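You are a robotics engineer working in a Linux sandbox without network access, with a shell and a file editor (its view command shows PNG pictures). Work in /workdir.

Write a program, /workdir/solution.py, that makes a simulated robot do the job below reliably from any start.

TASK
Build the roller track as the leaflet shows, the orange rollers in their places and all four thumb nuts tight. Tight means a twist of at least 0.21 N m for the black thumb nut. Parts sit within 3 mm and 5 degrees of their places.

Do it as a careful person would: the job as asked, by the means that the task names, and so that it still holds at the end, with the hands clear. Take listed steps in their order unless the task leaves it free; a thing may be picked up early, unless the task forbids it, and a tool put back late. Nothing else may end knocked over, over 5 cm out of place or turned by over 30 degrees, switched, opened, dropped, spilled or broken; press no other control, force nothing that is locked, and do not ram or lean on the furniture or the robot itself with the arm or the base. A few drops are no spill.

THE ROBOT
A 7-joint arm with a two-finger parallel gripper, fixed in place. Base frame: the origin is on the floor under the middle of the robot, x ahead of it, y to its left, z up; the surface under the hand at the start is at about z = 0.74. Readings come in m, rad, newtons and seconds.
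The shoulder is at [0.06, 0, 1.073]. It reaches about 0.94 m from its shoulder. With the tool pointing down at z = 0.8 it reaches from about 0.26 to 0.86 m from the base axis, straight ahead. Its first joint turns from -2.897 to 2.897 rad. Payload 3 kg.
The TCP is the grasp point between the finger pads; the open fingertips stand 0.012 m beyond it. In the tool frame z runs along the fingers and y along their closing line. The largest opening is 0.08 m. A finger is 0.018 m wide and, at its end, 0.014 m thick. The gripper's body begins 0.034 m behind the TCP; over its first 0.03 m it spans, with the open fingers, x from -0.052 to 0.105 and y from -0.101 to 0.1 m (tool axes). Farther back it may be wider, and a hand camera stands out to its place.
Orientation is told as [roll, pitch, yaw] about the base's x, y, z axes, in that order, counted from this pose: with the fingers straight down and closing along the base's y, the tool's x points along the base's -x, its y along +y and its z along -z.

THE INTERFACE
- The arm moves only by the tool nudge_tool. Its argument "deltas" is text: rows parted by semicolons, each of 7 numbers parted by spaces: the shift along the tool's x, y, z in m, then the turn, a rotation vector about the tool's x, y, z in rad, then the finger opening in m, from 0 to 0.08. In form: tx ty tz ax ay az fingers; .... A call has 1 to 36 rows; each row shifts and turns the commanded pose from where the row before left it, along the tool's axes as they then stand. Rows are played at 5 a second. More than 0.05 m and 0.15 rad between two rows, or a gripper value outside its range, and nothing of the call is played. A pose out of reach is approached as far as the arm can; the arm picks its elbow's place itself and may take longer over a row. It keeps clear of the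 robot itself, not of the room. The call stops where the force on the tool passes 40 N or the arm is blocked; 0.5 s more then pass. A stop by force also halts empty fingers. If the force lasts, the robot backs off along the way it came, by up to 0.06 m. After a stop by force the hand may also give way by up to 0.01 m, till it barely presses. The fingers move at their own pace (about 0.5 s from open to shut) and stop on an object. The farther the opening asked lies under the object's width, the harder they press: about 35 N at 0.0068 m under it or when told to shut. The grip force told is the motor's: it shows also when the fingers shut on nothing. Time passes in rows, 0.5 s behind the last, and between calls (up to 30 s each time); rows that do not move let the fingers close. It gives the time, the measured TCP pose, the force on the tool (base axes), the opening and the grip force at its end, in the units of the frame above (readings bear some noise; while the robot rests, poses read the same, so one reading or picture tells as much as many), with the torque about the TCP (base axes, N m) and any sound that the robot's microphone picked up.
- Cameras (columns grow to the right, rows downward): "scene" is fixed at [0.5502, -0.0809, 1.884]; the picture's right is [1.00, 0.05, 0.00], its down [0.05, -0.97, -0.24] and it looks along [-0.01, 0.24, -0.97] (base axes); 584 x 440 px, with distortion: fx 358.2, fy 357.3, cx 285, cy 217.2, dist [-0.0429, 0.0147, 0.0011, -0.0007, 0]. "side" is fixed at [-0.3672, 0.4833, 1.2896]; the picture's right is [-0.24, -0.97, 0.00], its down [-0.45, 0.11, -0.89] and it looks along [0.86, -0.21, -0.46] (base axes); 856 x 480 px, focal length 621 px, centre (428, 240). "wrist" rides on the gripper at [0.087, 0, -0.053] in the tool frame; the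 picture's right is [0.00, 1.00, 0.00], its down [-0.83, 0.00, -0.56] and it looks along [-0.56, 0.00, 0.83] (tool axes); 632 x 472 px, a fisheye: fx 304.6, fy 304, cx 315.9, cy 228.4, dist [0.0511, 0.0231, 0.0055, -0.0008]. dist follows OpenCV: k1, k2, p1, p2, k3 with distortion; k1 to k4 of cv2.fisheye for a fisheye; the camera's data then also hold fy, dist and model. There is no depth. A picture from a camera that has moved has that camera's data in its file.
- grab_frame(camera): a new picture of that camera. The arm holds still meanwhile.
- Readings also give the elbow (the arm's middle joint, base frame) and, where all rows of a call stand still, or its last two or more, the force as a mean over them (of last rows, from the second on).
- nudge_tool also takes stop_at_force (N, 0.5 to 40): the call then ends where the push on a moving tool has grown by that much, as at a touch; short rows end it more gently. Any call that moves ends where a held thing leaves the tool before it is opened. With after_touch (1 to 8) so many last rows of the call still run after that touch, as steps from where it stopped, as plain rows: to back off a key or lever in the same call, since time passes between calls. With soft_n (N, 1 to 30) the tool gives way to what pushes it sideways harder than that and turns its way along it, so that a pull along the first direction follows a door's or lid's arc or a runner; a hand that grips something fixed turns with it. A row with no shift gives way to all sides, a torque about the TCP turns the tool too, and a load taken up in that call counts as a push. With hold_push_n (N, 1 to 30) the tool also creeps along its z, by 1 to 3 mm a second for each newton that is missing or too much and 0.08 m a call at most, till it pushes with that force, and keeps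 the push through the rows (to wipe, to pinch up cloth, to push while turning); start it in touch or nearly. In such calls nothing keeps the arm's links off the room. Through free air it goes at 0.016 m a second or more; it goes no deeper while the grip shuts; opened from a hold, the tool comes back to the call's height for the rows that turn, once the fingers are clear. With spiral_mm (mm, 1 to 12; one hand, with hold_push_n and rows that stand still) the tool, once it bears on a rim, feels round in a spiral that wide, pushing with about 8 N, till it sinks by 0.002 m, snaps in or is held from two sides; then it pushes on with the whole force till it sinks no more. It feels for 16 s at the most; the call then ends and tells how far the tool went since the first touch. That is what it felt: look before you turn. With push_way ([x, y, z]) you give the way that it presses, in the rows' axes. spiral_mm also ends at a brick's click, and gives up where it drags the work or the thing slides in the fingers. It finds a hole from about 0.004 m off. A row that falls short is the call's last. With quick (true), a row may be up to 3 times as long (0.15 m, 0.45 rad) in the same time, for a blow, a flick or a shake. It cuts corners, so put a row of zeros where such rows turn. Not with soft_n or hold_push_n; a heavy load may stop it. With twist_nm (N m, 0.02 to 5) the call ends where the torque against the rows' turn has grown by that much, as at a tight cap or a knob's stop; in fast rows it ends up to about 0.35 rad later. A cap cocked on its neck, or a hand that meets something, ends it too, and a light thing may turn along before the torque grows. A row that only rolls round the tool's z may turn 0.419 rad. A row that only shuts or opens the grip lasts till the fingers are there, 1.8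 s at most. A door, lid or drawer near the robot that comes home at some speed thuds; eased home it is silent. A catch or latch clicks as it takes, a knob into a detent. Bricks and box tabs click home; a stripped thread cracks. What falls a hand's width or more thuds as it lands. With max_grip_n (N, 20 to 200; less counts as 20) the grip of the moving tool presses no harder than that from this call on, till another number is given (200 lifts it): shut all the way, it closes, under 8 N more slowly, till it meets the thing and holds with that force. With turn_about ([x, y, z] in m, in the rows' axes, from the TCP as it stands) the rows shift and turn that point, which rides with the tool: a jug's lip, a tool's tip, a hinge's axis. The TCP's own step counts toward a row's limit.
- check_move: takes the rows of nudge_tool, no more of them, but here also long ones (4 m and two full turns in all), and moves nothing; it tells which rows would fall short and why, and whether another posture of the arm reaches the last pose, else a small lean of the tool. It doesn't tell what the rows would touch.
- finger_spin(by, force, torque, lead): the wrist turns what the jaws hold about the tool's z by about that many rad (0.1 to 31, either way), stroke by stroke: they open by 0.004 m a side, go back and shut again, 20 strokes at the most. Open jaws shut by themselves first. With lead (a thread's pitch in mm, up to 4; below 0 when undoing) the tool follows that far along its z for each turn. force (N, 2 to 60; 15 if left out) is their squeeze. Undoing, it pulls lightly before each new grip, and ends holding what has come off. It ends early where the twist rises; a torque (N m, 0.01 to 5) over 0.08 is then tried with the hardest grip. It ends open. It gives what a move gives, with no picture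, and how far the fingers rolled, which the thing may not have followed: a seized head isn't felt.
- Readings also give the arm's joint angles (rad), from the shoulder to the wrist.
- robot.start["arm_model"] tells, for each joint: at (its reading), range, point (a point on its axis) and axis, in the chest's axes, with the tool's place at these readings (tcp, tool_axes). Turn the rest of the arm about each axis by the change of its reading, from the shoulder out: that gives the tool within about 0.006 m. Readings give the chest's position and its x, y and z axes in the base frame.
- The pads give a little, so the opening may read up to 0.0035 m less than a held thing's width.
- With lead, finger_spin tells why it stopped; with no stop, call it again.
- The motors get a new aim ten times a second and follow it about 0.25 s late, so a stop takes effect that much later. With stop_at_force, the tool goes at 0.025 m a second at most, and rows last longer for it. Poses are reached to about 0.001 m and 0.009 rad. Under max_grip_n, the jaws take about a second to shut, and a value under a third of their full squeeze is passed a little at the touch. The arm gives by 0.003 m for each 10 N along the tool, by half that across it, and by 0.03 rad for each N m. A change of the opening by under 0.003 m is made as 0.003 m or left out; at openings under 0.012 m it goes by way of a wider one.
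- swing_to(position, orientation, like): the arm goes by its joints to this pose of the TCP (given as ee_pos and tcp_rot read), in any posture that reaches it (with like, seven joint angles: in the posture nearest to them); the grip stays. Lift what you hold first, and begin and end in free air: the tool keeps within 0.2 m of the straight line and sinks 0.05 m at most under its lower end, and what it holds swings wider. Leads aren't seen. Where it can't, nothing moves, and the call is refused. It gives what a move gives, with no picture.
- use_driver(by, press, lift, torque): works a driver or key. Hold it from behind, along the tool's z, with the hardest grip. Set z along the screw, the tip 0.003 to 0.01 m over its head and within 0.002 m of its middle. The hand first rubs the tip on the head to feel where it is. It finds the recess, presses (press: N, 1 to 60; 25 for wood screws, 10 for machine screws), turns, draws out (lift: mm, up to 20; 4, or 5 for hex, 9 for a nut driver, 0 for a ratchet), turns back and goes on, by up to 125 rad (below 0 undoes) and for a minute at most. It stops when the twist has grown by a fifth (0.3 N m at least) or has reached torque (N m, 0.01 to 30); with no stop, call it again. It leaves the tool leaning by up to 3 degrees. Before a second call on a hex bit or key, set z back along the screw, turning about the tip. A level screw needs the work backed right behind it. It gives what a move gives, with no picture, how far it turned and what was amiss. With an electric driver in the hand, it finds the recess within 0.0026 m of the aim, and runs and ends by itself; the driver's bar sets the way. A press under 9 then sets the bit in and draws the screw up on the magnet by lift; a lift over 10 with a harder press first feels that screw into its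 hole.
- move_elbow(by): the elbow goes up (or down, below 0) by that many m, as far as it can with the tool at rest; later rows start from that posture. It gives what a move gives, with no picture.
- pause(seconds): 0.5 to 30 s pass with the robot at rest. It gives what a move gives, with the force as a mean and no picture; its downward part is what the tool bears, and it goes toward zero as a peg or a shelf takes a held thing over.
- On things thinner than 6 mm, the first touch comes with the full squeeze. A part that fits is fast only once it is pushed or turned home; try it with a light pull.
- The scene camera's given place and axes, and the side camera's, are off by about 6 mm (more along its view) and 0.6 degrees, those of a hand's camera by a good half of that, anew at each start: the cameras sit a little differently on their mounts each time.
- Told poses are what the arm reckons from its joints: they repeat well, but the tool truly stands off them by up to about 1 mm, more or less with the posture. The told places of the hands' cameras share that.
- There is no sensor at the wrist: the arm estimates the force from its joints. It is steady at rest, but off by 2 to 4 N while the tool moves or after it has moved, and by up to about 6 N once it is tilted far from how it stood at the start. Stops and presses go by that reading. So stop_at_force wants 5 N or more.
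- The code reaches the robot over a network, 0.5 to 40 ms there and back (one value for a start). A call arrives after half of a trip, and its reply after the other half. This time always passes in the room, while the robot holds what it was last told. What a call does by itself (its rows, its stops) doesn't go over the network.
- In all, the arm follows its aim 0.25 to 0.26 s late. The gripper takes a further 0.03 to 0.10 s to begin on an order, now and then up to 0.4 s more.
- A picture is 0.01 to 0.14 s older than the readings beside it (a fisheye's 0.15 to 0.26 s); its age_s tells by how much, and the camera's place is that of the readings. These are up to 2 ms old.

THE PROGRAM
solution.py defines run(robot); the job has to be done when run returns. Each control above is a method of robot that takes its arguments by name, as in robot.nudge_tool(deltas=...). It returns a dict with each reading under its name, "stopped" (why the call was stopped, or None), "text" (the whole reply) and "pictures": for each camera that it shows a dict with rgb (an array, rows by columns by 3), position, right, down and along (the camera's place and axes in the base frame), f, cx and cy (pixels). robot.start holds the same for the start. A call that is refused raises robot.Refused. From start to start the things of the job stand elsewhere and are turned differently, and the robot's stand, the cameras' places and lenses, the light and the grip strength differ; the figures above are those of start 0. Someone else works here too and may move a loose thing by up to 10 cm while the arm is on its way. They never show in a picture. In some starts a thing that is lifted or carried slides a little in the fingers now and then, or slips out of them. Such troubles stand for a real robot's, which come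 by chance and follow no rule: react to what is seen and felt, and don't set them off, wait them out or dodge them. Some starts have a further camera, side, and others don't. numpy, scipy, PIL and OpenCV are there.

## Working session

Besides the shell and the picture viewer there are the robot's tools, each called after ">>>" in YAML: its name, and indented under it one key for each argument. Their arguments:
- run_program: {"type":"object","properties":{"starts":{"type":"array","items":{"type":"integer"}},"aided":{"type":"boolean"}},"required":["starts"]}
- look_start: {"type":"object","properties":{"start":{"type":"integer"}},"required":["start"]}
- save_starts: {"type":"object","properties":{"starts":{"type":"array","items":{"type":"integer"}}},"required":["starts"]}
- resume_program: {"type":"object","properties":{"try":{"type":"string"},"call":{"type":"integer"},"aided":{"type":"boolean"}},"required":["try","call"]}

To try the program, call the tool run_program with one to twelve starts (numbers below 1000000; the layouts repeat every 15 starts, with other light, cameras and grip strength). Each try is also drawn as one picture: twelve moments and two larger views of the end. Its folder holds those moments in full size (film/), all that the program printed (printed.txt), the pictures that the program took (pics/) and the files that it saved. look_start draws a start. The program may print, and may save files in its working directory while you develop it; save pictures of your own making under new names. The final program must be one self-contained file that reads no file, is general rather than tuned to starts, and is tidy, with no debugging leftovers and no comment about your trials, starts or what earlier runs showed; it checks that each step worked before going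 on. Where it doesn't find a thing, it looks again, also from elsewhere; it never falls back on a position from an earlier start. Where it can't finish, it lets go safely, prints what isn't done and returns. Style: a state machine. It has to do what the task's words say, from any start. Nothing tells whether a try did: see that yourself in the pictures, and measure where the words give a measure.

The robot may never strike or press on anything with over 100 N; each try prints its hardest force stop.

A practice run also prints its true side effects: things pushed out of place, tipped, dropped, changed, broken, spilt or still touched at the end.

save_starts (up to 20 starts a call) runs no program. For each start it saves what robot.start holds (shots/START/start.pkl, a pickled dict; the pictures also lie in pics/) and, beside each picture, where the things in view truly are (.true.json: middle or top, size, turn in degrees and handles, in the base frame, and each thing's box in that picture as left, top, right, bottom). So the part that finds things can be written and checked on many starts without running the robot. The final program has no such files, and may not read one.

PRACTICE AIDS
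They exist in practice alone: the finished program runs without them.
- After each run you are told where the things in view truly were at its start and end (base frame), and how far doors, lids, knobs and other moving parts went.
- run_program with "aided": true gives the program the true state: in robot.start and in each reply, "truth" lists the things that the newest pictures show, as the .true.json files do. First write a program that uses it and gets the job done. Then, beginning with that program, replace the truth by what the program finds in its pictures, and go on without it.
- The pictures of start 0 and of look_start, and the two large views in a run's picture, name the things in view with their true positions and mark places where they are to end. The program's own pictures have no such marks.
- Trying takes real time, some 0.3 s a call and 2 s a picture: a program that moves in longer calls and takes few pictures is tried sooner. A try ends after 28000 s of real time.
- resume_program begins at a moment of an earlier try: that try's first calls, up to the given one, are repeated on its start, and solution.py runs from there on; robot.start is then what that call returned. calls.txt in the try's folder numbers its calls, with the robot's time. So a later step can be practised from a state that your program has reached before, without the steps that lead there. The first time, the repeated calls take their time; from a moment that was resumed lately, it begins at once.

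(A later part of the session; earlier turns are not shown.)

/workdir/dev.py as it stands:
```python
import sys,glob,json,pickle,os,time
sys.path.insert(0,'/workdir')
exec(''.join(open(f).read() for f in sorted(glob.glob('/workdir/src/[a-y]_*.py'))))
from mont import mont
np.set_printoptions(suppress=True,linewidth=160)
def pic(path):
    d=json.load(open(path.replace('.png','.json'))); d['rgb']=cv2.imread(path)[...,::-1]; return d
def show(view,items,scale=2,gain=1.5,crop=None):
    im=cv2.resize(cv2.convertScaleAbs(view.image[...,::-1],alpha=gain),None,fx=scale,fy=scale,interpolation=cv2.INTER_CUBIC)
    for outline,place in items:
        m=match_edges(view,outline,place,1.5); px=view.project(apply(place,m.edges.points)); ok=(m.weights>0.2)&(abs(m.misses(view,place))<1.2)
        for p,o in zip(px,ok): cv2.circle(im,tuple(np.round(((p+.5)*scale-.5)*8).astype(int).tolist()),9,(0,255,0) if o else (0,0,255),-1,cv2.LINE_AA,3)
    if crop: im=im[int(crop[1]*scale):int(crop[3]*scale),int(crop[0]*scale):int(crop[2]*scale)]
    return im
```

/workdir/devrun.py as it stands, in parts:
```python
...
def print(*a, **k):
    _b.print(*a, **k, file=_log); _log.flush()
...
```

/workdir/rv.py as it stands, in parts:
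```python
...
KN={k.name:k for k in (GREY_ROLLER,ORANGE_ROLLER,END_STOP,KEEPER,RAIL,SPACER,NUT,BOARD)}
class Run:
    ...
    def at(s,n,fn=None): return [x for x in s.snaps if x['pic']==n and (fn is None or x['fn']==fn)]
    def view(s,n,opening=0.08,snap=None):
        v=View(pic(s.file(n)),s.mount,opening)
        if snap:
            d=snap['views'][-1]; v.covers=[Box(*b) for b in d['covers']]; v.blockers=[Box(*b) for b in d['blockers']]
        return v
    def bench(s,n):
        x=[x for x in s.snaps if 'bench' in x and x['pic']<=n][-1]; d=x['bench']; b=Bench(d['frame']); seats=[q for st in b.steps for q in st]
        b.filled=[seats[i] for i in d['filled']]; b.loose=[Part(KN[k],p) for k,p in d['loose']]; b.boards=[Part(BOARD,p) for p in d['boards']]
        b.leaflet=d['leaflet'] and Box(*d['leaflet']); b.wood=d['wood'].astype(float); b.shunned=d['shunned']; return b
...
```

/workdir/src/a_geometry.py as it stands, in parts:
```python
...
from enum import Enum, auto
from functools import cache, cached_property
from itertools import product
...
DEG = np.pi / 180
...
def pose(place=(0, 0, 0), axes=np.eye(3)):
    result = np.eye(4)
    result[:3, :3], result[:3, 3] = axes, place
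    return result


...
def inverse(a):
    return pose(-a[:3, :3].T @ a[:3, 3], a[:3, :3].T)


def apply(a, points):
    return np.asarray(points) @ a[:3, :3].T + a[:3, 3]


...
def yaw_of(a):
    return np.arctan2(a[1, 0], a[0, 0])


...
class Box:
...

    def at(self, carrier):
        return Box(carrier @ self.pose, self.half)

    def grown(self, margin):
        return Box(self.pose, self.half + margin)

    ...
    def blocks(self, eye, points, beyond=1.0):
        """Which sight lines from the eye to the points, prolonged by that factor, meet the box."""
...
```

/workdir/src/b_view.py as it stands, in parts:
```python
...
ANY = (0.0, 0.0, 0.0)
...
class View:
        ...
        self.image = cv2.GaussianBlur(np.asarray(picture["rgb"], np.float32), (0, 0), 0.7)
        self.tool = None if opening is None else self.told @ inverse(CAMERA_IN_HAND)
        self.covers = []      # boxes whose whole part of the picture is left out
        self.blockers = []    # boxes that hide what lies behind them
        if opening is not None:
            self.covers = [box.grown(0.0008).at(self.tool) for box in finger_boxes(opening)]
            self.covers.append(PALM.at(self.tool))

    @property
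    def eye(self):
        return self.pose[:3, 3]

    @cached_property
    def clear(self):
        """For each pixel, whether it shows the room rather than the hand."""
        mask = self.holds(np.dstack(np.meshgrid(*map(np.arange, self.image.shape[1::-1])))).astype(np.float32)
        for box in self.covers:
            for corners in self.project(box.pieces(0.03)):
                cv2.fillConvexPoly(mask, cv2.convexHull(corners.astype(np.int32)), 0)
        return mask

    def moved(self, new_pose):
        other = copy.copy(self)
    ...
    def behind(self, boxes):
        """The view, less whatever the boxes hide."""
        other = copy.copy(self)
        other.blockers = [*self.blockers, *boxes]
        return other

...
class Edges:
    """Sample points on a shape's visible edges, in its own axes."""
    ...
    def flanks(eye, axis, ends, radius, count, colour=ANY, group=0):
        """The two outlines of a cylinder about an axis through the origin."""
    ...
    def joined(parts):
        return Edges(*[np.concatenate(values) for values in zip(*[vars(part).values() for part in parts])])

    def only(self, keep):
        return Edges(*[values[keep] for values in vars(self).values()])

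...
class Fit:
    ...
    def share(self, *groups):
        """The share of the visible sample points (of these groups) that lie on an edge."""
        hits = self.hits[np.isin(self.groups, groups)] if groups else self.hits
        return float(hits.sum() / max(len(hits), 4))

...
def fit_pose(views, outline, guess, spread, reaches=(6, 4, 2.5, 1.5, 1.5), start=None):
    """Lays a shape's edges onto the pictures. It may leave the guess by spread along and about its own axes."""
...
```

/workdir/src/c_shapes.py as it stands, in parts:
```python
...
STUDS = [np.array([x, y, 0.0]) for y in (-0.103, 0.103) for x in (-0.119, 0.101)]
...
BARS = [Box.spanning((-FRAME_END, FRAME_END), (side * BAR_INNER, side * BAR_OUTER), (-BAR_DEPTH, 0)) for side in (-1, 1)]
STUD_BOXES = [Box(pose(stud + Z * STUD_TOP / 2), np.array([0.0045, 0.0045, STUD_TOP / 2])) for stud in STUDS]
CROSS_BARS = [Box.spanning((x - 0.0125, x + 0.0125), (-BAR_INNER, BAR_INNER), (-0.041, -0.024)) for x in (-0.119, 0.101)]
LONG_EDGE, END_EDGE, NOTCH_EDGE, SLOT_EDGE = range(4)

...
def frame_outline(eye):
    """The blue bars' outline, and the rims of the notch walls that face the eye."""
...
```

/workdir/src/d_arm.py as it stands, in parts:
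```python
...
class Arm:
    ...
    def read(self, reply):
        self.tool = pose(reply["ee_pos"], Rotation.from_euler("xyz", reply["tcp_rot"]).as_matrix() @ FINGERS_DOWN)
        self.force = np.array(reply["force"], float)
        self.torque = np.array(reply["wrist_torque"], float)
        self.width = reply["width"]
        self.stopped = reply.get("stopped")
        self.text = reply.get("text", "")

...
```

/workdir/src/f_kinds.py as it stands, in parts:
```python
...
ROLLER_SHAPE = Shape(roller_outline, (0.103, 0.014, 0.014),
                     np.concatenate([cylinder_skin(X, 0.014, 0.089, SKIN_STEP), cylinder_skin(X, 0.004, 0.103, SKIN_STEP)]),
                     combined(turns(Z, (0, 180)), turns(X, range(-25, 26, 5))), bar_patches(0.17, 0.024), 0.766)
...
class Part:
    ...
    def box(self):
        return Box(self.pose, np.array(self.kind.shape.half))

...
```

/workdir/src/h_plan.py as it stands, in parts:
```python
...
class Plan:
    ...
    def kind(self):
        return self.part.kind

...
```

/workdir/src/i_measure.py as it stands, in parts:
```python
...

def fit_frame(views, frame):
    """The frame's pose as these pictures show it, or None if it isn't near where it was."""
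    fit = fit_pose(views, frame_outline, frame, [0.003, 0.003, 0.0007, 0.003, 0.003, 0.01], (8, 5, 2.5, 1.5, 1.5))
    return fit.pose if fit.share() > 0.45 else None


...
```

View /workdir/v/rv.png

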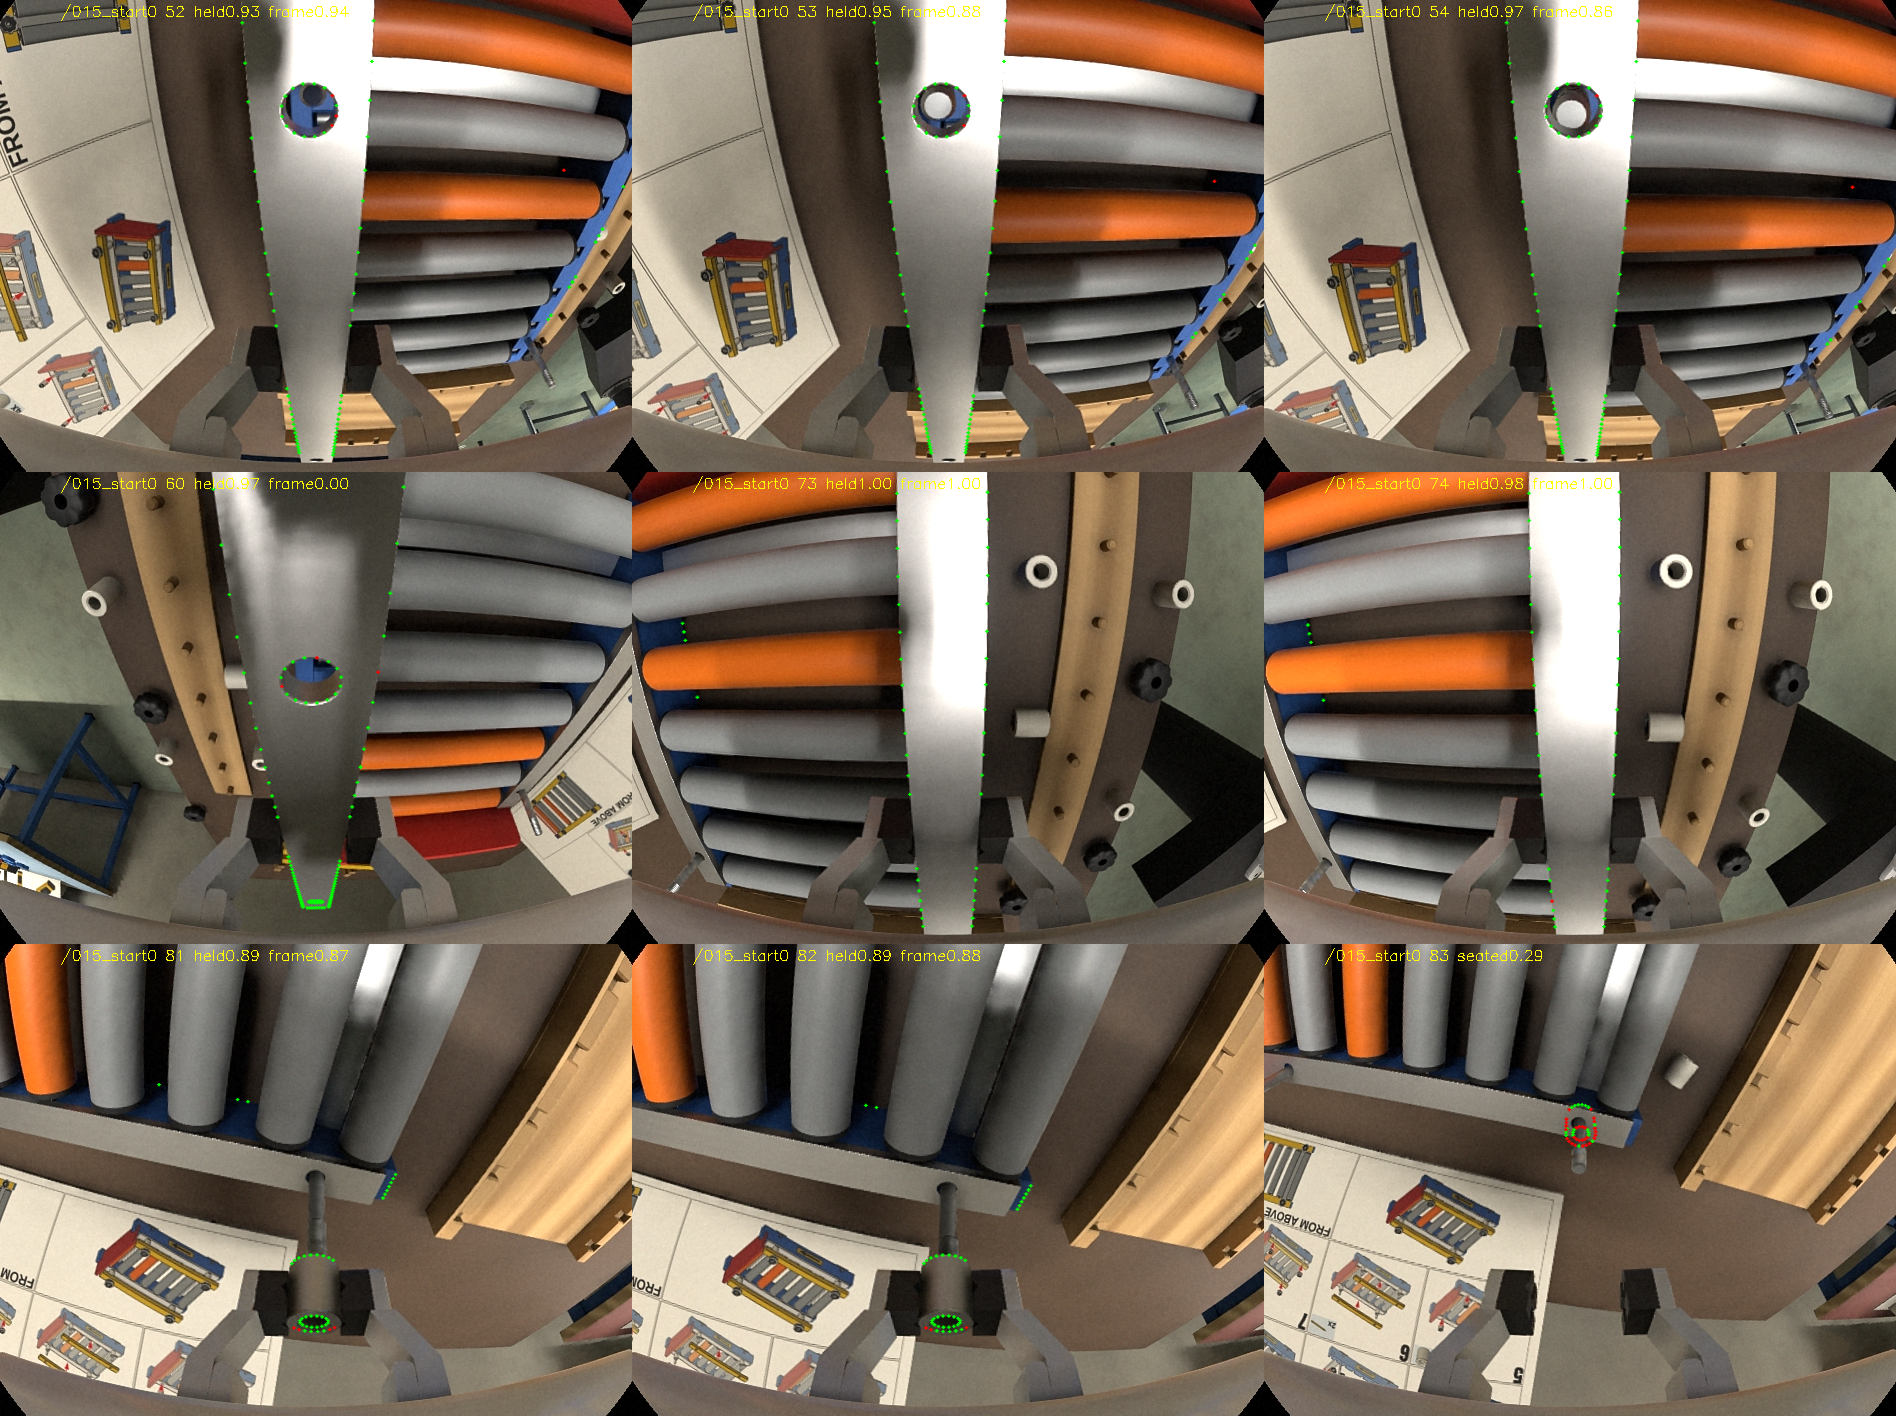

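```bash
cd /workdir && awk '/grab 31$/,/grab 45$/' runs/015_start3/log.txt | cut -c1-230; python3 rv.py 3 1 015_start3:36,37,38,39,40,41
```

```text
   #95 grab 31
   fit_lying OK q1.00 n [(80, 1.0), (22, 1.0)] [0.2 0.2 -0.4 mm; -0.0 -0.1 -0.2 deg] sd [0.1 0.1 0.4]
== GRASP grey roller
   #96  4  t 181.7 [0.3751, 0.6971, 0.7995] [0.0, -0.002, 2.328] F [1.3, 1.8, -0.5] T [-0.24, -0.05, 0.12] w 0.032 0.1 
   #97  1 stop_at_force=8.0 t 183.4 [0.3755, 0.6972, 0.7689] [0.0, -0.002, 2.328] F [0.4, 1.7, 1.7] T [-0.09, -0.17, 0.07] w 0.032 0.1 
   #98  1  t 184.1 [0.3755, 0.6972, 0.7689] [0.0, -0.002, 2.328] F [0.5, 1.7, 1.5] T [-0.1, -0.19, 0.06] w 0.0269 35.1 
== CARRY grey roller
   #99  2  t 185.0 [0.3756, 0.6972, 0.789] [0.0, -0.002, 2.328] F [0.0, 3.3, -3.7] T [-0.38, -0.14, 0.02] w 0.0269 34.9 
   #100  23  t 190.1 [0.5683, 0.4102, 0.8819] [-0.002, -0.002, 0.473] F [0.8, 1.5, -2.3] T [-0.15, -0.25, 0.16] w 0.0269 35.0 
== ALIGN grey roller
   #101 grab 32
   fit_held OK q0.99 n [(64, 0.98), (12, 1.0)] [0.5 0.4 -0.5 mm; -0.0 0.5 -0.1 deg] sd [0.1 0.1 0.2]
   fit_frame OK q0.83 n [(40, 0.82), (19, 0.79), (12, 0.75), (9, 1.0)] [-0.7 0.2 0.2 mm; -0.1 0.0 -0.0 deg] sd [0.3 0.1 0.3]
   #102  9  t 192.8 [0.5681, 0.4087, 0.7989] [-0.004, -0.011, 0.473] F [0.4, -0.1, -2.1] T [0.0, -0.14, 0.08] w 0.0269 35.2 
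   #103 grab 33
   fit_held OK q1.00 n [(60, 1.0), (12, 1.0)] [0.1 -0.1 1.1 mm; 0.0 -0.5 -0.0 deg] sd [0.1 0.1 0.2]
   fit_frame OK q0.96 n [(5, 0.9), (8, 1.0)] [0.6 -0.3 0.4 mm; -0.0 -0.0 -0.0 deg] sd [1.5 0.8 0.4]
   #104  4  t 194.3 [0.5679, 0.4095, 0.7977] [-0.001, -0.002, 0.473] F [0.1, 0.4, -0.7] T [-0.01, -0.11, 0.11] w 0.0269 35.1 
== INSERT grey roller
   #105  7 stop_at_force=7.0 t 196.2 [0.5676, 0.4097, 0.7825] [-0.003, -0.002, 0.473] F [1.0, 0.8, 0.2] T [-0.23, -0.08, 0.16] w 0.0269 35.2 
   #106  2  t 197.2 [0.5676, 0.4097, 0.7825] [-0.001, -0.002, 0.473] F [1.1, 0.9, 0.3] T [-0.26, -0.08, 0.17] w 0.0269 34.9 
   #107 grab 34
   fit_held OK q1.00 n [(60, 1.0), (12, 1.0)] [0.0 0.0 0.1 mm; -0.0 -0.1 -0.0 deg] sd [0.1 0.  0.2]
   fit_frame FAIL q0.00 n [(3, 0.0)] [0.0 0.0 0.0 mm; 0.0 0.0 0.0 deg] sd [3.  3.  0.7]
== RELEASE grey roller
   #108  1  t 198.8 [0.5678, 0.4095, 0.7826] [-0.001, -0.002, 0.473] F [0.2, 1.0, 1.2] T [-0.16, -0.2, 0.02] w 0.032 0.0 
   #109  2  t 199.8 [0.5679, 0.4097, 0.8023] [-0.001, -0.002, 0.473] F [-0.1, 0.9, -2.6] T [-0.09, -0.19, 0.24] w 0.032 0.0 
   #110  4  t 201.1 [0.5679, 0.4097, 0.8477] [-0.001, -0.002, 0.473] F [0.5, 2.0, -1.4] T [-0.24, -0.04, 0.04] w 0.032 0.1 
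== CHECK grey roller
   #111 grab 35
   fit_seated OK q1.00 n [(80, 1.0), (23, 1.0)] [0.1 0.1 0.9 mm; 0.0 0.6 0.2 deg] sd [0.1 0.1 0.4]
== CHOOSE 
   plan grey roller from [0.2791 0.6069 0.7653] to [-0.097  0.    -0.006] offset -0 tilt -0 short 0
== INSPECT grey roller
   #112  22  t 206.7 [0.2787, 0.6067, 0.8286] [-0.002, 0.003, 2.326] F [-0.8, 1.5, 0.4] T [-0.24, -0.17, 0.15] w 0.032 0.0 
   #113 grab 36
   fit_lying OK q0.96 n [(80, 0.94), (22, 1.0)] [0.1 -0.4 1.1 mm; 0.0 0.3 -0.1 deg] sd [0.1 0.1 0.4]
== GRASP grey roller
   #114  4  t 208.1 [0.2796, 0.6074, 0.8] [-0.002, 0.003, 2.326] F [-0.2, 1.1, -2.1] T [-0.11, -0.18, 0.03] w 0.032 0.1 
   #115  1 stop_at_force=8.0 t 209.8 [0.2795, 0.6077, 0.7697] [-0.002, 0.001, 2.326] F [-0.7, 0.7, -1.5] T [-0.05, -0.08, 0.08] w 0.032 0.1 
   #116  1  t 210.8 [0.2799, 0.6068, 0.7692] [-0.002, 0.003, 2.326] F [-0.1, 0.9, -1.2] T [-0.06, 0.03, 0.12] w 0.0269 34.7 
== CARRY grey roller
   #117  2  t 211.7 [0.2793, 0.6064, 0.7896] [0.0, 0.001, 2.326] F [0.0, 0.3, -2.8] T [-0.11, -0.14, 0.17] w 0.0269 34.9 
   #118  23  t 216.8 [0.608, 0.3317, 0.8824] [0.0, -0.003, 0.469] F [1.5, 1.9, -1.6] T [-0.09, 0.09, 0.17] w 0.0269 35.4 
== ALIGN grey roller
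   #119 grab 37
   fit_held OK q0.94 n [(63, 0.91), (12, 1.0)] [0.3 0.5 -0.0 mm; 0.0 -0.2 -0.1 deg] sd [0.1 0.1 0.3]
   fit_frame OK q0.97 n [(24, 0.94), (16, 1.0), (6, 1.0)] [-0.3 0.3 -0.1 mm; -0.1 -0.0 0.0 deg] sd [0.3 0.2 0.3]
   #120  9  t 219.4 [0.6077, 0.3306, 0.7982] [0.0, 0.005, 0.47] F [-0.3, 1.3, -1.0] T [-0.2, 0.04, 0.37] w 0.0269 34.8 
   #121 grab 38
   fit_held OK q0.95 n [(62, 0.92), (12, 1.0)] [-0.0 -0.2 0.6 mm; 0.0 -0.0 -0.1 deg] sd [0.1 0.1 0.2]
   fit_frame OK q0.75 n [(1, 0.25), (3, 0.75)] [-1.0 2.5 -0.1 mm; 0.0 0.0 -0.2 deg] sd [1.9 0.7 0.6]
   #122  4  t 220.9 [0.606, 0.3289, 0.7977] [0.0, 0.005, 0.47] F [0.6, 1.7, -2.3] T [-0.19, 0.13, 0.35] w 0.0269 35.1 
== INSERT grey roller
   #123  7 stop_at_force=7.0 t 222.6 [0.6057, 0.3293, 0.7911] [0.0, 0.005, 0.47] F [-1.6, 1.0, -3.3] T [-0.15, -0.19, 0.24] w 0.0269 34.8 STOP
      | stopped in row 6: the force on the tool changed by as much as was asked; the commanded pose now lies on the row's line, as far along as the tool got
   #124  2  t 223.5 [0.6058, 0.3294, 0.791] [0.0, 0.005, 0.471] F [-1.6, 1.1, -3.2] T [-0.11, -0.17, 0.27] w 0.0269 35.3 
   #125 grab 39
   fit_held OK q0.97 n [(64, 0.95), (12, 1.0)] [0.1 0.0 -0.0 mm; 0.0 1.0 0.0 deg] sd [0.1 0.  0.2]
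   fit_frame FAIL q0.25 n [(1, 0.25)] [0.0 -0.9 -0.0 mm; -0.0 -0.0 0.0 deg] sd [3.  0.7 0.7]
   #126  5  t 225.3 [0.6055, 0.3285, 0.8107] [0.0, 0.005, 0.469] F [-1.0, 1.2, -3.7] T [-0.12, -0.25, 0.12] w 0.0269 34.7 
!! insert>ALIGN grey roller @39
== ALIGN grey roller
   #127 grab 40
   fit_held OK q0.98 n [(64, 0.97), (12, 1.0)] [-0.1 -0.0 0.0 mm; 0.0 0.2 0.0 deg] sd [0.1 0.1 0.2]
   fit_frame OK q0.68 n [(11, 0.91), (2, 0.0), (3, 0.75)] [-0.7 -2.7 0.3 mm; -0.0 0.0 0.0 deg] sd [1.7 1.6 0.6]
   #128  4  t 226.9 [0.6085, 0.3297, 0.7975] [-0.002, -0.014, 0.469] F [-0.4, 1.8, -4.1] T [-0.14, -0.27, -0.07] w 0.0269 35.0 
   #129 grab 41
   fit_held OK q1.00 n [(64, 1.0), (12, 1.0)] [0.0 -0.0 0.0 mm; -0.0 -0.1 0.0 deg] sd [0.1 0.  0.2]
   fit_frame OK q0.60 n [(5, 0.4), (3, 0.75)] [-0.1 2.0 0.2 mm; -0.0 0.0 -0.1 deg] sd [1.9 0.7 0.6]
   #130  4  t 228.5 [0.607, 0.3282, 0.7969] [-0.002, -0.014, 0.469] F [0.0, 1.9, -3.2] T [-0.27, -0.2, 0.08] w 0.0269 34.9 
== INSERT grey roller
   #131  7 stop_at_force=7.0 t 230.5 [0.6067, 0.3301, 0.7883] [0.002, -0.023, 0.466] F [-2.0, 3.2, -0.9] T [0.01, -0.13, -0.03] w 0.0269 34.8 STOP
      | stopped in row 7: the force on the tool changed by as much as was asked; the commanded pose now lies on the row's line, as far along as the tool got
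   #132  2  t 231.4 [0.6067, 0.3299, 0.7885] [0.001, -0.026, 0.464] F [0.6, 6.1, -1.8] T [0.09, -0.16, 0.0] w 0.0269 34.8 
   #133 grab 42
   fit_held OK q0.99 n [(64, 0.98), (12, 1.0)] [0.1 0.0 -0.1 mm; 0.0 -0.2 -0.0 deg] sd [0.1 0.  0.2]
   fit_frame FAIL q0.25 n [(1, 0.25)] [0.0 -0.7 -0.0 mm; -0.0 -0.0 0.0 deg] sd [3.  0.7 0.7]
   #134  5  t 233.1 [0.6067, 0.328, 0.8085] [0.0, -0.021, 0.468] F [1.0, 2.3, -2.5] T [-0.29, -0.07, 0.05] w 0.0269 34.9 
!! insert>ALIGN grey roller @42
== ALIGN grey roller
   #135 grab 43
   fit_held OK q0.99 n [(64, 0.98), (12, 1.0)] [-0.1 -0.1 0.1 mm; -0.0 0.1 -0.0 deg] sd [0.1 0.1 0.2]
   fit_frame OK q0.78 n [(12, 0.75), (3, 0.75)] [-0.1 -2.2 0.3 mm; -0.0 0.0 0.2 deg] sd [1.7 1.6 0.6]
   #136  4  t 234.6 [0.6097, 0.3293, 0.7976] [0.0, -0.017, 0.468] F [1.0, 0.5, -1.4] T [-0.04, -0.01, 0.06] w 0.0269 35.4 
   #137 grab 44
   fit_held OK q1.00 n [(64, 1.0), (12, 1.0)] [0.0 0.0 -0.0 mm; -0.0 -0.0 0.0 deg] sd [0.1 0.  0.2]
   fit_frame OK q0.85 n [(7, 0.86), (3, 0.75)] [-0.1 -0.6 0.1 mm; -0.0 0.0 0.0 deg] sd [1.8 1.8 0.6]
   #138  4  t 236.1 [0.6108, 0.3296, 0.7973] [0.0, -0.017, 0.468] F [0.6, 0.5, -1.6] T [-0.02, -0.12, 0.12] w 0.0269 35.8 
== INSERT grey roller
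   #139  7 stop_at_force=7.0 t 237.7 [0.6109, 0.3304, 0.7911] [0.0, -0.026, 0.464] F [-0.4, 0.9, 1.6] T [0.02, -0.17, 0.16] w 0.0269 35.1 STOP
      | stopped in row 5: the force on the tool changed by as much as was asked; the commanded pose now lies on the row's line, as far along as the tool got
   #140  2  t 238.6 [0.611, 0.3304, 0.7915] [0.002, -0.023, 0.464] F [-0.3, 1.3, 0.8] T [0.04, -0.4, 0.25] w 0.0269 35.1 
   #141 grab 45
```

View /workdir/v/rv.png

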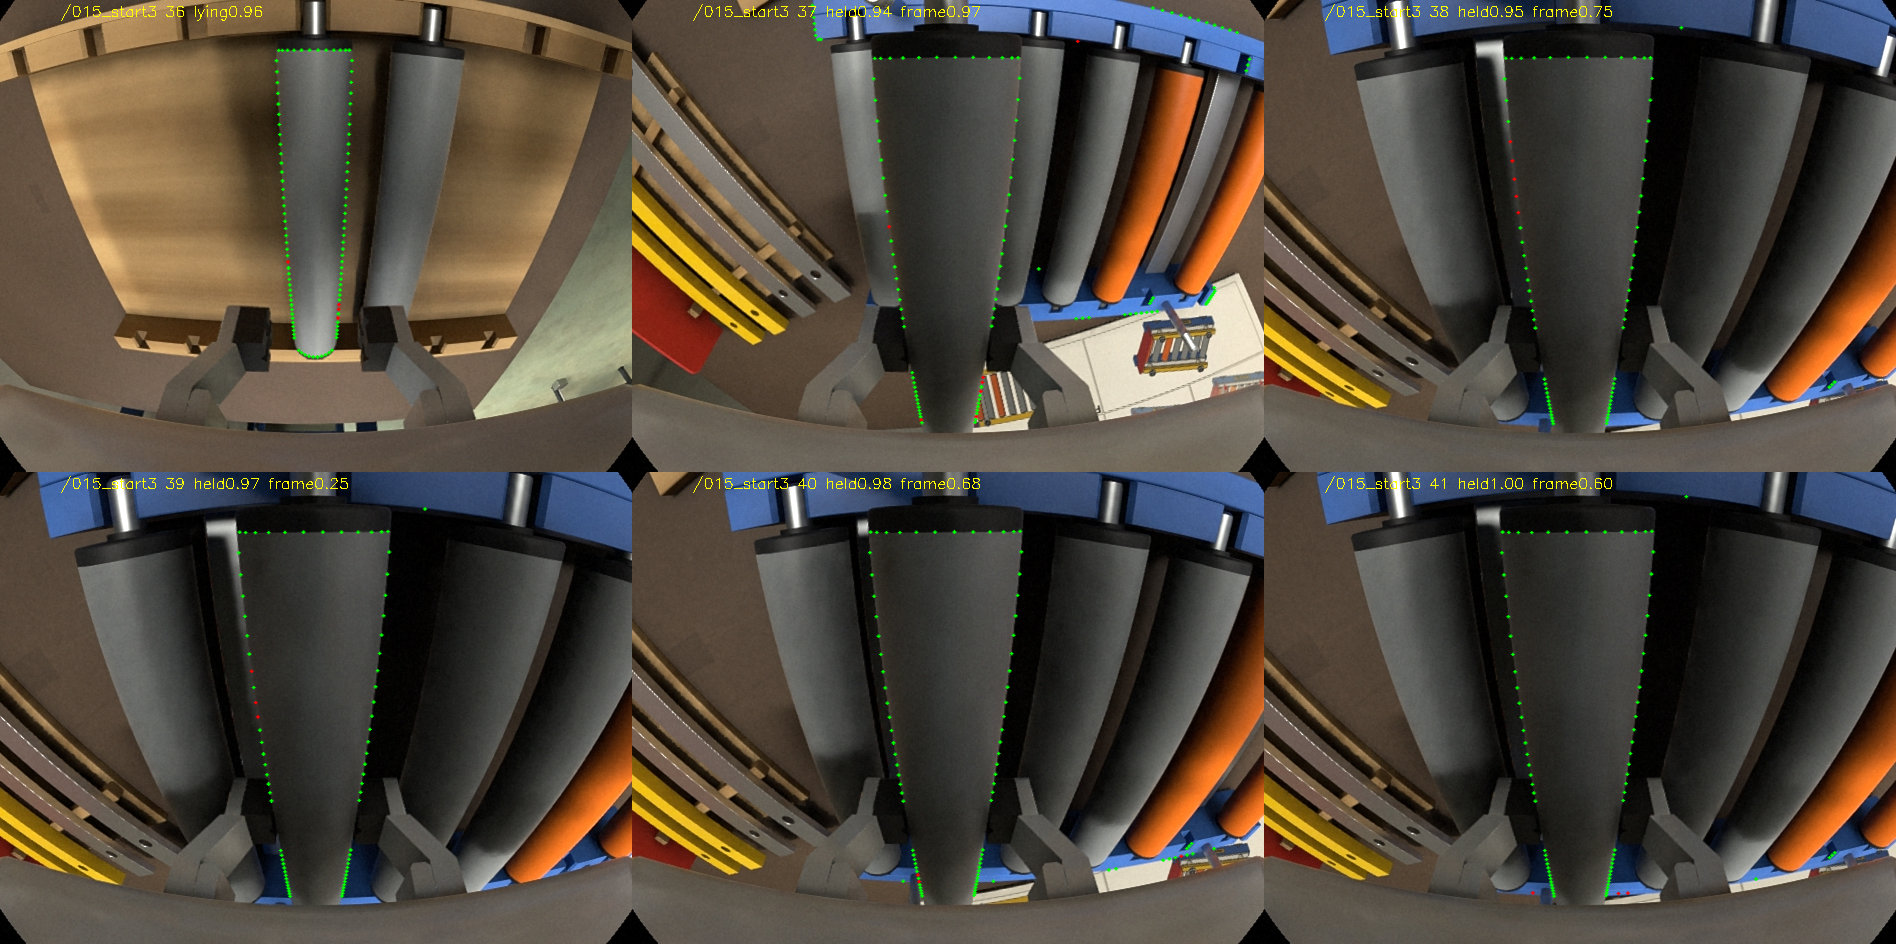

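```bash
cd /workdir && python3 - <<'E'
def sub(f,a,b,n=1):
    s=open(f).read(); assert s.count(a)>=1,(f,a); open(f,'w').write(s.replace(a,b) if n==0 else s.replace(a,b,n))
sub('src/b_view.py','''    def only(self, keep):''','''    def at(self, carrier):
        axes = carrier[:3, :3].T
        return Edges(apply(carrier, self.points), self.along @ axes, self.inward @ axes, self.colour, self.group)

    def only(self, keep):''')
sub('src/i_measure.py','''def fit_frame(''','''def track_outline(seats, eye):
    """The edges of the frame, of its studs, and of the parts in these seats."""
    edges = [frame_outline(eye)]
    edges += [Edges.flanks(eye - stud, Z, (0.001, 0.05), 0.004, 16, ANY, STUD_EDGE).at(pose(stud)) for stud in STUDS]
    edges += [seat.kind.shape.outline(apply(inverse(seat.pose), eye)).at(seat.pose) for seat in seats]
    owners = np.repeat(np.arange(len(edges)), [len(some.points) for some in edges])
    edges = Edges.joined(edges)
    edges.group = np.where(owners > len(STUDS), PART_EDGE, edges.group)
    solids = [(0, bar) for bar in BARS] + list(enumerate(STUD_BOXES + [seat.solid for seat in seats], 1))
    return edges.only(~np.any([box.blocks(eye, edges.points) & (owners != owner) for owner, box in solids], 0))


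def fit_frame(''')
sub('src/c_shapes.py','LONG_EDGE, END_EDGE, NOTCH_EDGE, SLOT_EDGE = range(4)','LONG_EDGE, END_EDGE, NOTCH_EDGE, SLOT_EDGE, STUD_EDGE, PART_EDGE = range(6)')
sub('src/f_kinds.py','''    @property
    def skin(self):''','''    @property
    def solid(self):
        """The box that hides what lies behind the part."""
        return Box(self.pose, self.box.half - (0.014 * X if self.kind.shape is ROLLER_SHAPE else 0))

    @property
    def skin(self):''')
sub('src/a_geometry.py','import cache, cached_property','import cache, cached_property, partial')
E
cat > t22.py <<'E'
from rv import *
for name in sys.argv[1:]:
    R=Run(name); G=R.bench(10).frame; print(name)
    for n in sorted({x['pic'] for x in R.snaps if x['fn'] in('fit_held','fit_seated')}):
        b=R.bench(n); xs=R.at(n); h=[x for x in xs if x['fn']=='fit_held']; x=h[0] if h else xs[0]; k=KN[x['kind']]
        v=R.view(n,k.grip.width if h else k.grip.opening); v=v.behind([Part(k,x['fit']).box])
        o=partial(track_outline,b.filled)
        f=fit_pose([v],o,G,[.001,.001,.0004,.001,.001,.004],(4,2.5,1.5,1.5))
        p=apply(inverse(G),x['fit'][:3,3]); p[2]=0; d=inverse(G)@f.pose
        print(n,x['fn'][4:8],k.name[:6],'sh%.2f'%f.share(),[int((f.groups==g).sum()) for g in range(6)],np.round((apply(d,p)-p)*1e3,1),'yaw %.2f'%(yaw_of(d)/DEG),np.round(f.doubt[:2]*1e3,1))
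E
OMP_NUM_THREADS=1 python3 t22.py 015_start0 015_start3 | awk 'NR%2==1 || /seat/' | cut -c1-110
```

```text
015_start0
13 held grey r sh0.92 [78, 8, 12, 0, 10, 0] [ 0.2 -0.   0.2] yaw 0.02 [0.2 0. ]
15 seat grey r sh0.95 [120, 43, 23, 8, 64, 0] [-0.2 -0.4  0.4] yaw 0.02 [0.2 0. ]
18 held grey r sh0.79 [28, 18, 9, 0, 8, 80] [ 0.  -0.1  0.7] yaw -0.02 [0.1 0.1]
20 seat grey r sh0.84 [95, 34, 21, 6, 77, 91] [0.  0.1 0.4] yaw 0.02 [0.1 0.1]
23 held orange sh0.93 [32, 22, 6, 5, 9, 77] [-0.3 -0.4  0.1] yaw -0.02 [0.1 0.1]
25 seat orange sh0.90 [94, 27, 18, 0, 73, 168] [-0.1  0.1  0.3] yaw -0.01 [0.1 0.1]
28 held grey r sh0.88 [44, 19, 12, 2, 14, 188] [-0.  -0.8  0.5] yaw -0.05 [0.1 0.1]
30 seat grey r sh0.90 [77, 38, 18, 6, 80, 262] [ 0.4 -0.5  0.3] yaw -0.00 [0.1 0.1]
33 held grey r sh0.93 [32, 17, 3, 0, 32, 120] [-0.2 -0.2  0.5] yaw -0.02 [0.1 0.1]
35 seat grey r sh0.94 [86, 34, 18, 3, 51, 249] [-0.3 -0.3  0.9] yaw -0.06 [0.1 0.1]
38 held orange sh0.76 [52, 9, 6, 6, 10, 251] [ 0.1 -0.8  0.4] yaw -0.00 [0.1 0.1]
40 seat orange sh0.86 [112, 30, 16, 9, 63, 400] [-0.2 -0.2  0.9] yaw -0.01 [0.1 0. ]
43 held grey r sh0.88 [40, 5, 6, 0, 12, 255] [-0.9 -0.8  0.5] yaw -0.25 [0.1 0.1]
45 seat grey r sh0.82 [62, 26, 14, 6, 54, 465] [-0.  -0.5  0.6] yaw -0.09 [0.1 0. ]
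48 held end st sh0.84 [86, 15, 6, 0, 64, 399] [ 0.3 -0.6  1.1] yaw 0.06 [0.1 0.1]
50 seat end st sh0.90 [103, 39, 13, 0, 64, 478] [ 0.2 -0.4  0.4] yaw 0.01 [0.1 0.1]
53 held keeper sh0.99 [27, 4, 0, 0, 32, 404] [ 0.7 -0.3  0.7] yaw -0.02 [0.1 0.2]
55 held keeper sh0.98 [31, 4, 5, 0, 32, 410] [ 0.8 -0.2  0.9] yaw -0.03 [0.1 0.2]
57 held keeper sh0.99 [23, 3, 0, 0, 29, 311] [ 0.8 -0.3  1. ] yaw -0.02 [0.1 0.3]
58 seat keeper sh0.95 [32, 4, 5, 0, 90, 507] [ 0.8 -0.5  0.9] yaw -0.09 [0.  0.1]
60 held keeper sh0.90 [0, 0, 0, 0, 30, 433] [-0.4 -0.6  1.3] yaw 0.03 [0.1 0.3]
73 held keeper sh0.94 [4, 0, 0, 0, 23, 498] [ 0.  -0.6  0.7] yaw 0.01 [0.  0.2]
75 held keeper sh0.96 [4, 0, 0, 0, 30, 545] [ 0.  -0.7  0.6] yaw -0.04 [0.  0.2]
77 held keeper sh0.92 [5, 0, 0, 0, 13, 421] [ 0.3 -0.4  0.7] yaw 0.05 [0.  0.2]
78 seat keeper sh0.89 [4, 0, 0, 0, 86, 669] [ 0.2 -0.6  0.6] yaw -0.06 [0.  0.1]
80 held spacer sh0.83 [4, 8, 0, 0, 30, 347] [ 0.2 -0.8  0.2] yaw -0.02 [0.1 0.1]
82 held spacer sh0.79 [2, 7, 0, 0, 26, 289] [ 0.3 -0.7  0.5] yaw -0.10 [0.1 0.1]
83 seat spacer sh0.87 [5, 9, 0, 0, 34, 382] [ 0.2 -0.7  0.1] yaw -0.07 [0.1 0.1]
95 held spacer sh0.89 [2, 0, 0, 0, 41, 409] [ 0.3 -1.   0.7] yaw -0.02 [0.1 0.1]
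12 held grey r sh0.89 [76, 54, 26, 6, 72, 0] [ 0.2  0.5 -0.1] yaw 0.06 [0.1 0.1]
14 held grey r sh0.86 [31, 21, 6, 0, 0, 0] [-0. -0.  0.] yaw 0.10 [0.2 0.1]
15 seat grey r sh0.92 [79, 47, 22, 6, 63, 0] [ 0.1  0.4 -0.1] yaw 0.01 [0.1 0.1]
17 held orange sh0.86 [72, 61, 23, 12, 79, 106] [0.2 0.2 0.1] yaw 0.03 [0.1 0.1]
19 held orange sh0.86 [27, 15, 4, 0, 0, 60] [-0.1  0.2  0.2] yaw 0.09 [0.1 0.1]
20 seat orange sh0.77 [61, 50, 23, 10, 48, 99] [0.5 0.8 0.5] yaw -0.03 [0.1 0.1]
22 held grey r sh0.85 [86, 17, 26, 6, 32, 204] [ 0.2 -0.1  0.4] yaw 0.02 [0.1 0.1]
24 held grey r sh0.86 [13, 6, 5, 0, 0, 81] [0.4 0.8 0.3] yaw 0.04 [0.2 0.1]
25 seat grey r sh0.82 [82, 35, 22, 0, 59, 190] [ 0.3 -0.   0.4] yaw 0.02 [0.1 0.1]
27 held orange sh0.88 [107, 21, 20, 0, 64, 262] [0.7 0.1 0.4] yaw -0.01 [0.1 0.1]
29 held orange sh0.76 [34, 21, 3, 6, 32, 25] [0.7 0.2 0.4] yaw 0.01 [0.1 0.1]
30 seat orange sh0.90 [89, 25, 15, 0, 81, 223] [0.4 0.3 0.4] yaw -0.05 [0.1 0.1]
32 held grey r sh0.86 [64, 43, 21, 9, 120, 303] [0.1 0.2 0.7] yaw -0.00 [0.1 0.1]
34 held grey r sh0.80 [22, 0, 5, 0, 0, 199] [ 0.6 -0.7  0.8] yaw 0.00 [0.1 0.1]
35 seat grey r sh0.75 [63, 29, 20, 6, 58, 366] [0.9 0.1 0.3] yaw -0.07 [0.1 0.1]
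37 held grey r sh0.83 [61, 25, 21, 6, 32, 383] [0.7 0.  0.7] yaw 0.04 [0.1 0.1]
39 held grey r sh0.73 [20, 14, 6, 0, 0, 174] [ 0.7 -0.3  0.7] yaw 0.00 [0.1 0.1]
41 held grey r sh0.74 [20, 14, 7, 0, 2, 221] [ 0.6 -0.5  0.9] yaw 0.05 [0.1 0.1]
43 held grey r sh0.77 [53, 16, 10, 1, 11, 218] [0.4 0.3 1. ] yaw -0.01 [0.1 0.1]
45 held grey r sh0.72 [19, 12, 6, 0, 0, 188] [ 0.6 -0.6  0.9] yaw 0.06 [0.1 0.1]
47 held grey r sh0.74 [26, 14, 7, 0, 3, 221] [ 0.8 -0.5  0.8] yaw 0.11 [0.1 0.1]
49 held grey r sh0.80 [51, 16, 8, 2, 15, 283] [ 0.7 -0.5  0.7] yaw 0.17 [0.1 0.1]
51 held grey r sh0.72 [20, 13, 4, 0, 0, 170] [ 0.6 -0.8  1.1] yaw 0.05 [0.1 0.1]
53 held grey r sh0.74 [21, 13, 7, 0, 2, 223] [ 0.7 -0.6  1.1] yaw 0.10 [0.1 0.1]
66 held grey r sh0.84 [62, 39, 21, 10, 32, 382] [0.6 0.2 0.1] yaw 0.03 [0.1 0.1]
68 held grey r sh0.73 [8, 7, 4, 0, 0, 149] [ 1.  -0.2  0. ] yaw 0.02 [0.1 0.1]
69 seat grey r sh0.76 [59, 28, 17, 5, 68, 368] [-0.2 -0.1 -0.1] yaw 0.05 [0.1 0.1]
71 held grey r sh0.90 [96, 18, 19, 6, 64, 394] [0.6 0.3 0.6] yaw 0.02 [0.1 0.1]
73 held grey r sh0.74 [33, 5, 3, 0, 27, 127] [0.9 0.2 0.7] yaw 0.00 [0.1 0.1]
74 seat grey r sh0.81 [81, 17, 9, 3, 87, 351] [0.4 0.3 0.9] yaw 0.04 [0.1 0.1]
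76 held end st sh0.92 [116, 16, 27, 0, 64, 536] [0.2 0.2 0.5] yaw 0.04 [0.1 0.1]
78 held end st sh0.87 [80, 25, 6, 0, 55, 351] [0.7 0.2 0.8] yaw 0.01 [0.1 0.1]
79 seat end st sh0.88 [103, 41, 14, 0, 64, 486] [0.3 0.1 0.8] yaw 0.00 [0.1 0.1]
81 held keeper sh0.85 [35, 0, 5, 0, 32, 448] [ 0.9 -0.3  0.1] yaw 0.06 [0.1 0.2]
83 held keeper sh0.95 [24, 0, 0, 0, 18, 318] [0.2 0.4 0.7] yaw 0.10 [0.1 0.3]
84 seat keeper sh0.81 [32, 0, 5, 0, 88, 527] [ 0.6 -0.2  0.1] yaw 0.09 [0.1 0.1]
86 held keeper sh0.83 [2, 0, 0, 0, 30, 526] [1.  0.1 0.1] yaw 0.14 [0.1 0.2]
```

```bash
cd /workdir && awk '/grab 53$/,/grab 58$/' runs/015_start0/log.txt | grep -v fit_ | cut -c1-200; awk '/grab 73$/,/grab 83$/' runs/015_start0/log.txt | grep -v 'fit_\|  | stopped' | cut -c1-200
```

```text
   #179 grab 53
   #180  4  t 293.7 [0.68, 0.3623, 0.8544] [-0.002, -0.002, 2.405] F [-1.2, -1.3, -0.7] T [0.13, -0.24, 0.02] w 0.0215 35.4 
== INSERT keeper
   #181  7 stop_at_force=7.0 t 295.4 [0.6803, 0.3632, 0.8484] [-0.005, -0.002, 2.408] F [-1.0, -0.1, 0.5] T [-0.01, -0.22, 0.05] w 0.0215 34.8 STOP
      | stopped in row 6: the force on the tool changed by as much as was asked; the commanded pose now lies on the row's line, as far along as the tool got
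   #182  2  t 296.4 [0.6803, 0.3631, 0.8484] [-0.005, -0.002, 2.41] F [-1.5, 0.1, -0.1] T [-0.06, -0.25, 0.05] w 0.0215 34.9 
   #183 grab 54
   #184  5  t 298.1 [0.6797, 0.3625, 0.8681] [0.0, -0.005, 2.41] F [-1.6, -1.0, -1.6] T [0.19, -0.18, -0.1] w 0.0215 34.9 
!! insert>ALIGN keeper @54
== ALIGN keeper
   #185 grab 55
   #186  4  t 299.6 [0.6795, 0.3632, 0.8543] [0.0, -0.005, 2.41] F [-1.1, -0.2, -1.1] T [0.19, -0.06, -0.02] w 0.0215 35.5 
   #187 grab 56
   #188  4  t 301.1 [0.6795, 0.3632, 0.8543] [0.0, -0.005, 2.409] F [-1.5, -0.4, -0.9] T [0.21, -0.11, -0.03] w 0.0215 34.9 
== INSERT keeper
   #189  7 stop_at_force=7.0 t 303.0 [0.6793, 0.3634, 0.8377] [-0.002, -0.005, 2.414] F [-1.3, 2.3, -0.3] T [0.24, -0.17, 0.04] w 0.0215 35.1 
   #190  2  t 304.0 [0.6793, 0.3634, 0.8377] [-0.002, -0.005, 2.414] F [-2.2, 1.8, -0.1] T [0.25, -0.18, 0.03] w 0.0215 34.7 
   #191 grab 57
   #192  8 stop_at_force=7.0 t 306.3 [0.6791, 0.3633, 0.8079] [-0.002, -0.005, 2.412] F [-2.8, 1.1, -0.3] T [0.06, 0.0, 0.11] w 0.0215 35.0 
== RELEASE keeper
   #193  1  t 307.0 [0.6796, 0.3628, 0.808] [-0.002, -0.005, 2.412] F [-0.9, -0.1, -0.3] T [0.02, -0.04, 0.12] w 0.0323 0.1 
   #194  2  t 307.9 [0.6791, 0.3629, 0.8276] [-0.002, -0.005, 2.412] F [0.2, -0.9, -1.8] T [0.16, 0.05, -0.11] w 0.0323 0.3 
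   #195  4  t 309.2 [0.6796, 0.3626, 0.8724] [-0.002, -0.005, 2.412] F [-1.1, -0.8, -0.9] T [0.14, -0.09, -0.09] w 0.0323 0.0 
== CHECK keeper
   #196 grab 58
   #246 grab 73
   #247  4  t 435.6 [0.5182, 0.2341, 0.8531] [-0.002, 0.264, 2.414] F [-1.7, -0.9, -2.0] T [0.21, -0.19, 0.14] w 0.0215 35.3 
== INSERT keeper
   #248  7 stop_at_force=7.0 t 437.2 [0.5181, 0.2336, 0.8467] [-0.002, 0.264, 2.414] F [-2.8, -1.3, 0.1] T [0.1, -0.37, 0.05] w 0.0215 35.3 STOP
   #249  2  t 438.1 [0.5182, 0.2336, 0.8468] [-0.002, 0.264, 2.414] F [-2.4, -0.9, -0.7] T [0.21, -0.26, 0.14] w 0.0215 34.8 
   #250 grab 74
   #251  5  t 439.8 [0.5182, 0.2333, 0.8663] [-0.002, 0.264, 2.414] F [-1.6, -0.8, -1.0] T [0.14, -0.17, 0.1] w 0.0215 35.5 
!! insert>ALIGN keeper @74
== ALIGN keeper
   #252 grab 75
   #253  4  t 441.3 [0.5182, 0.2333, 0.8534] [-0.002, 0.264, 2.414] F [-1.0, -0.3, 0.4] T [0.07, -0.17, 0.05] w 0.0215 35.1 
   #254 grab 76
   #255  4  t 442.8 [0.5182, 0.2333, 0.8534] [-0.002, 0.264, 2.414] F [-1.0, -0.3, 0.6] T [0.08, -0.16, 0.05] w 0.0215 34.7 
== INSERT keeper
   #256  7 stop_at_force=7.0 t 444.7 [0.5179, 0.2335, 0.8377] [-0.002, 0.264, 2.414] F [-1.1, 0.8, 0.3] T [0.13, -0.06, 0.13] w 0.0215 35.1 
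   #257  2  t 445.6 [0.5179, 0.2335, 0.8378] [-0.002, 0.264, 2.414] F [-1.2, 0.4, 0.1] T [0.14, -0.08, 0.14] w 0.0215 34.7 
   #258 grab 77
   #259  8 stop_at_force=7.0 t 447.9 [0.5178, 0.2336, 0.8067] [-0.002, 0.264, 2.414] F [-2.0, -0.5, 0.8] T [0.17, -0.15, 0.07] w 0.0215 34.8 
== RELEASE keeper
   #260  1  t 448.8 [0.5178, 0.2336, 0.8067] [-0.002, 0.264, 2.414] F [-1.7, -0.7, 1.7] T [0.17, -0.13, 0.07] w 0.0323 0.1 
   #261  2  t 449.8 [0.5174, 0.2336, 0.8263] [-0.002, 0.264, 2.414] F [-1.0, -1.4, 0.9] T [0.22, -0.01, -0.03] w 0.0323 0.1 
   #262  4  t 451.1 [0.5176, 0.2334, 0.8715] [-0.002, 0.264, 2.414] F [0.1, -0.9, -0.4] T [0.15, 0.08, 0.04] w 0.0323 0.1 
== CHECK keeper
   #263 grab 78
== CHOOSE 
   plan spacer from [0.4837 0.0673 0.7514] to [-0.119  0.103  0.017] offset -0 tilt -0 short 7
== INSPECT spacer
   #264  22  t 456.7 [0.4841, 0.0673, 0.8311] [0.002, -0.002, 0.524] F [-0.5, -1.0, -0.1] T [0.25, 0.02, 0.04] w 0.0294 0.1 
   #265 grab 79
== GRASP spacer
   #266  4  t 458.1 [0.4835, 0.0674, 0.7866] [0.002, -0.002, 0.524] F [-0.2, -0.7, 0.2] T [0.26, 0.04, 0.19] w 0.0294 0.0 
   #267  1 stop_at_force=8.0 t 459.8 [0.4838, 0.0675, 0.7563] [0.002, -0.002, 0.524] F [-1.2, -1.1, -1.5] T [0.18, -0.01, -0.06] w 0.0294 0.1 
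   #268  1  t 460.7 [0.4838, 0.0675, 0.7563] [0.003, -0.002, 0.524] F [-0.8, -1.3, -1.5] T [0.2, 0.02, -0.05] w 0.0172 35.2 
== CARRY spacer
   #269  2  t 461.6 [0.4836, 0.0677, 0.7764] [0.003, -0.002, 0.524] F [0.2, -0.6, -1.5] T [0.22, -0.06, 0.09] w 0.0172 34.9 
   #270  18  t 465.8 [0.5742, 0.4593, 0.8816] [0.0, 0.002, 1.098] F [-0.7, -1.9, 0.3] T [0.43, -0.01, 0.06] w 0.0172 35.5 
== ALIGN spacer
   #271 grab 80
   #272  8  t 468.0 [0.5712, 0.4542, 0.8647] [0.002, -0.064, 1.108] F [-0.5, -2.0, -0.7] T [0.35, -0.17, 0.08] w 0.0172 35.1 
   #273 grab 81
   #274  4  t 469.5 [0.57, 0.4542, 0.8647] [-0.002, -0.077, 1.108] F [0.3, -1.5, -0.6] T [0.23, -0.05, 0.1] w 0.0172 34.8 
== INSERT spacer
   #275  7 stop_at_force=7.0 t 471.3 [0.5703, 0.4539, 0.8552] [-0.002, -0.077, 1.108] F [-0.1, -1.6, 1.4] T [0.26, 0.01, 0.12] w 0.0172 35.7 STOP
   #276  2  t 472.2 [0.5703, 0.454, 0.8552] [-0.002, -0.077, 1.108] F [0.0, -1.7, 1.0] T [0.26, 0.02, 0.1] w 0.0172 35.1 
   #277 grab 82
   #278  10 stop_at_force=7.0 t 473.4 [0.5703, 0.4539, 0.8552] [-0.002, -0.077, 1.108] F [-0.1, -2.2, 1.6] T [0.18, 0.12, -0.04] w 0.0172 34.5 STOP
== RELEASE spacer
   #279  1  t 474.3 [0.5703, 0.4539, 0.8552] [-0.002, -0.077, 1.108] F [0.1, -1.7, 0.4] T [0.18, 0.1, -0.04] w 0.0304 0.1 
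   #280  2  t 475.2 [0.5702, 0.4541, 0.8754] [-0.002, -0.077, 1.108] F [0.6, 0.0, -1.0] T [0.12, -0.04, 0.0] w 0.0304 0.1 
   #281  4  t 476.5 [0.57, 0.4538, 0.9202] [-0.002, -0.077, 1.108] F [-0.6, -1.4, -0.4] T [0.25, -0.02, 0.0] w 0.0304 0.1 
== CHECK spacer
   #282 grab 83
```

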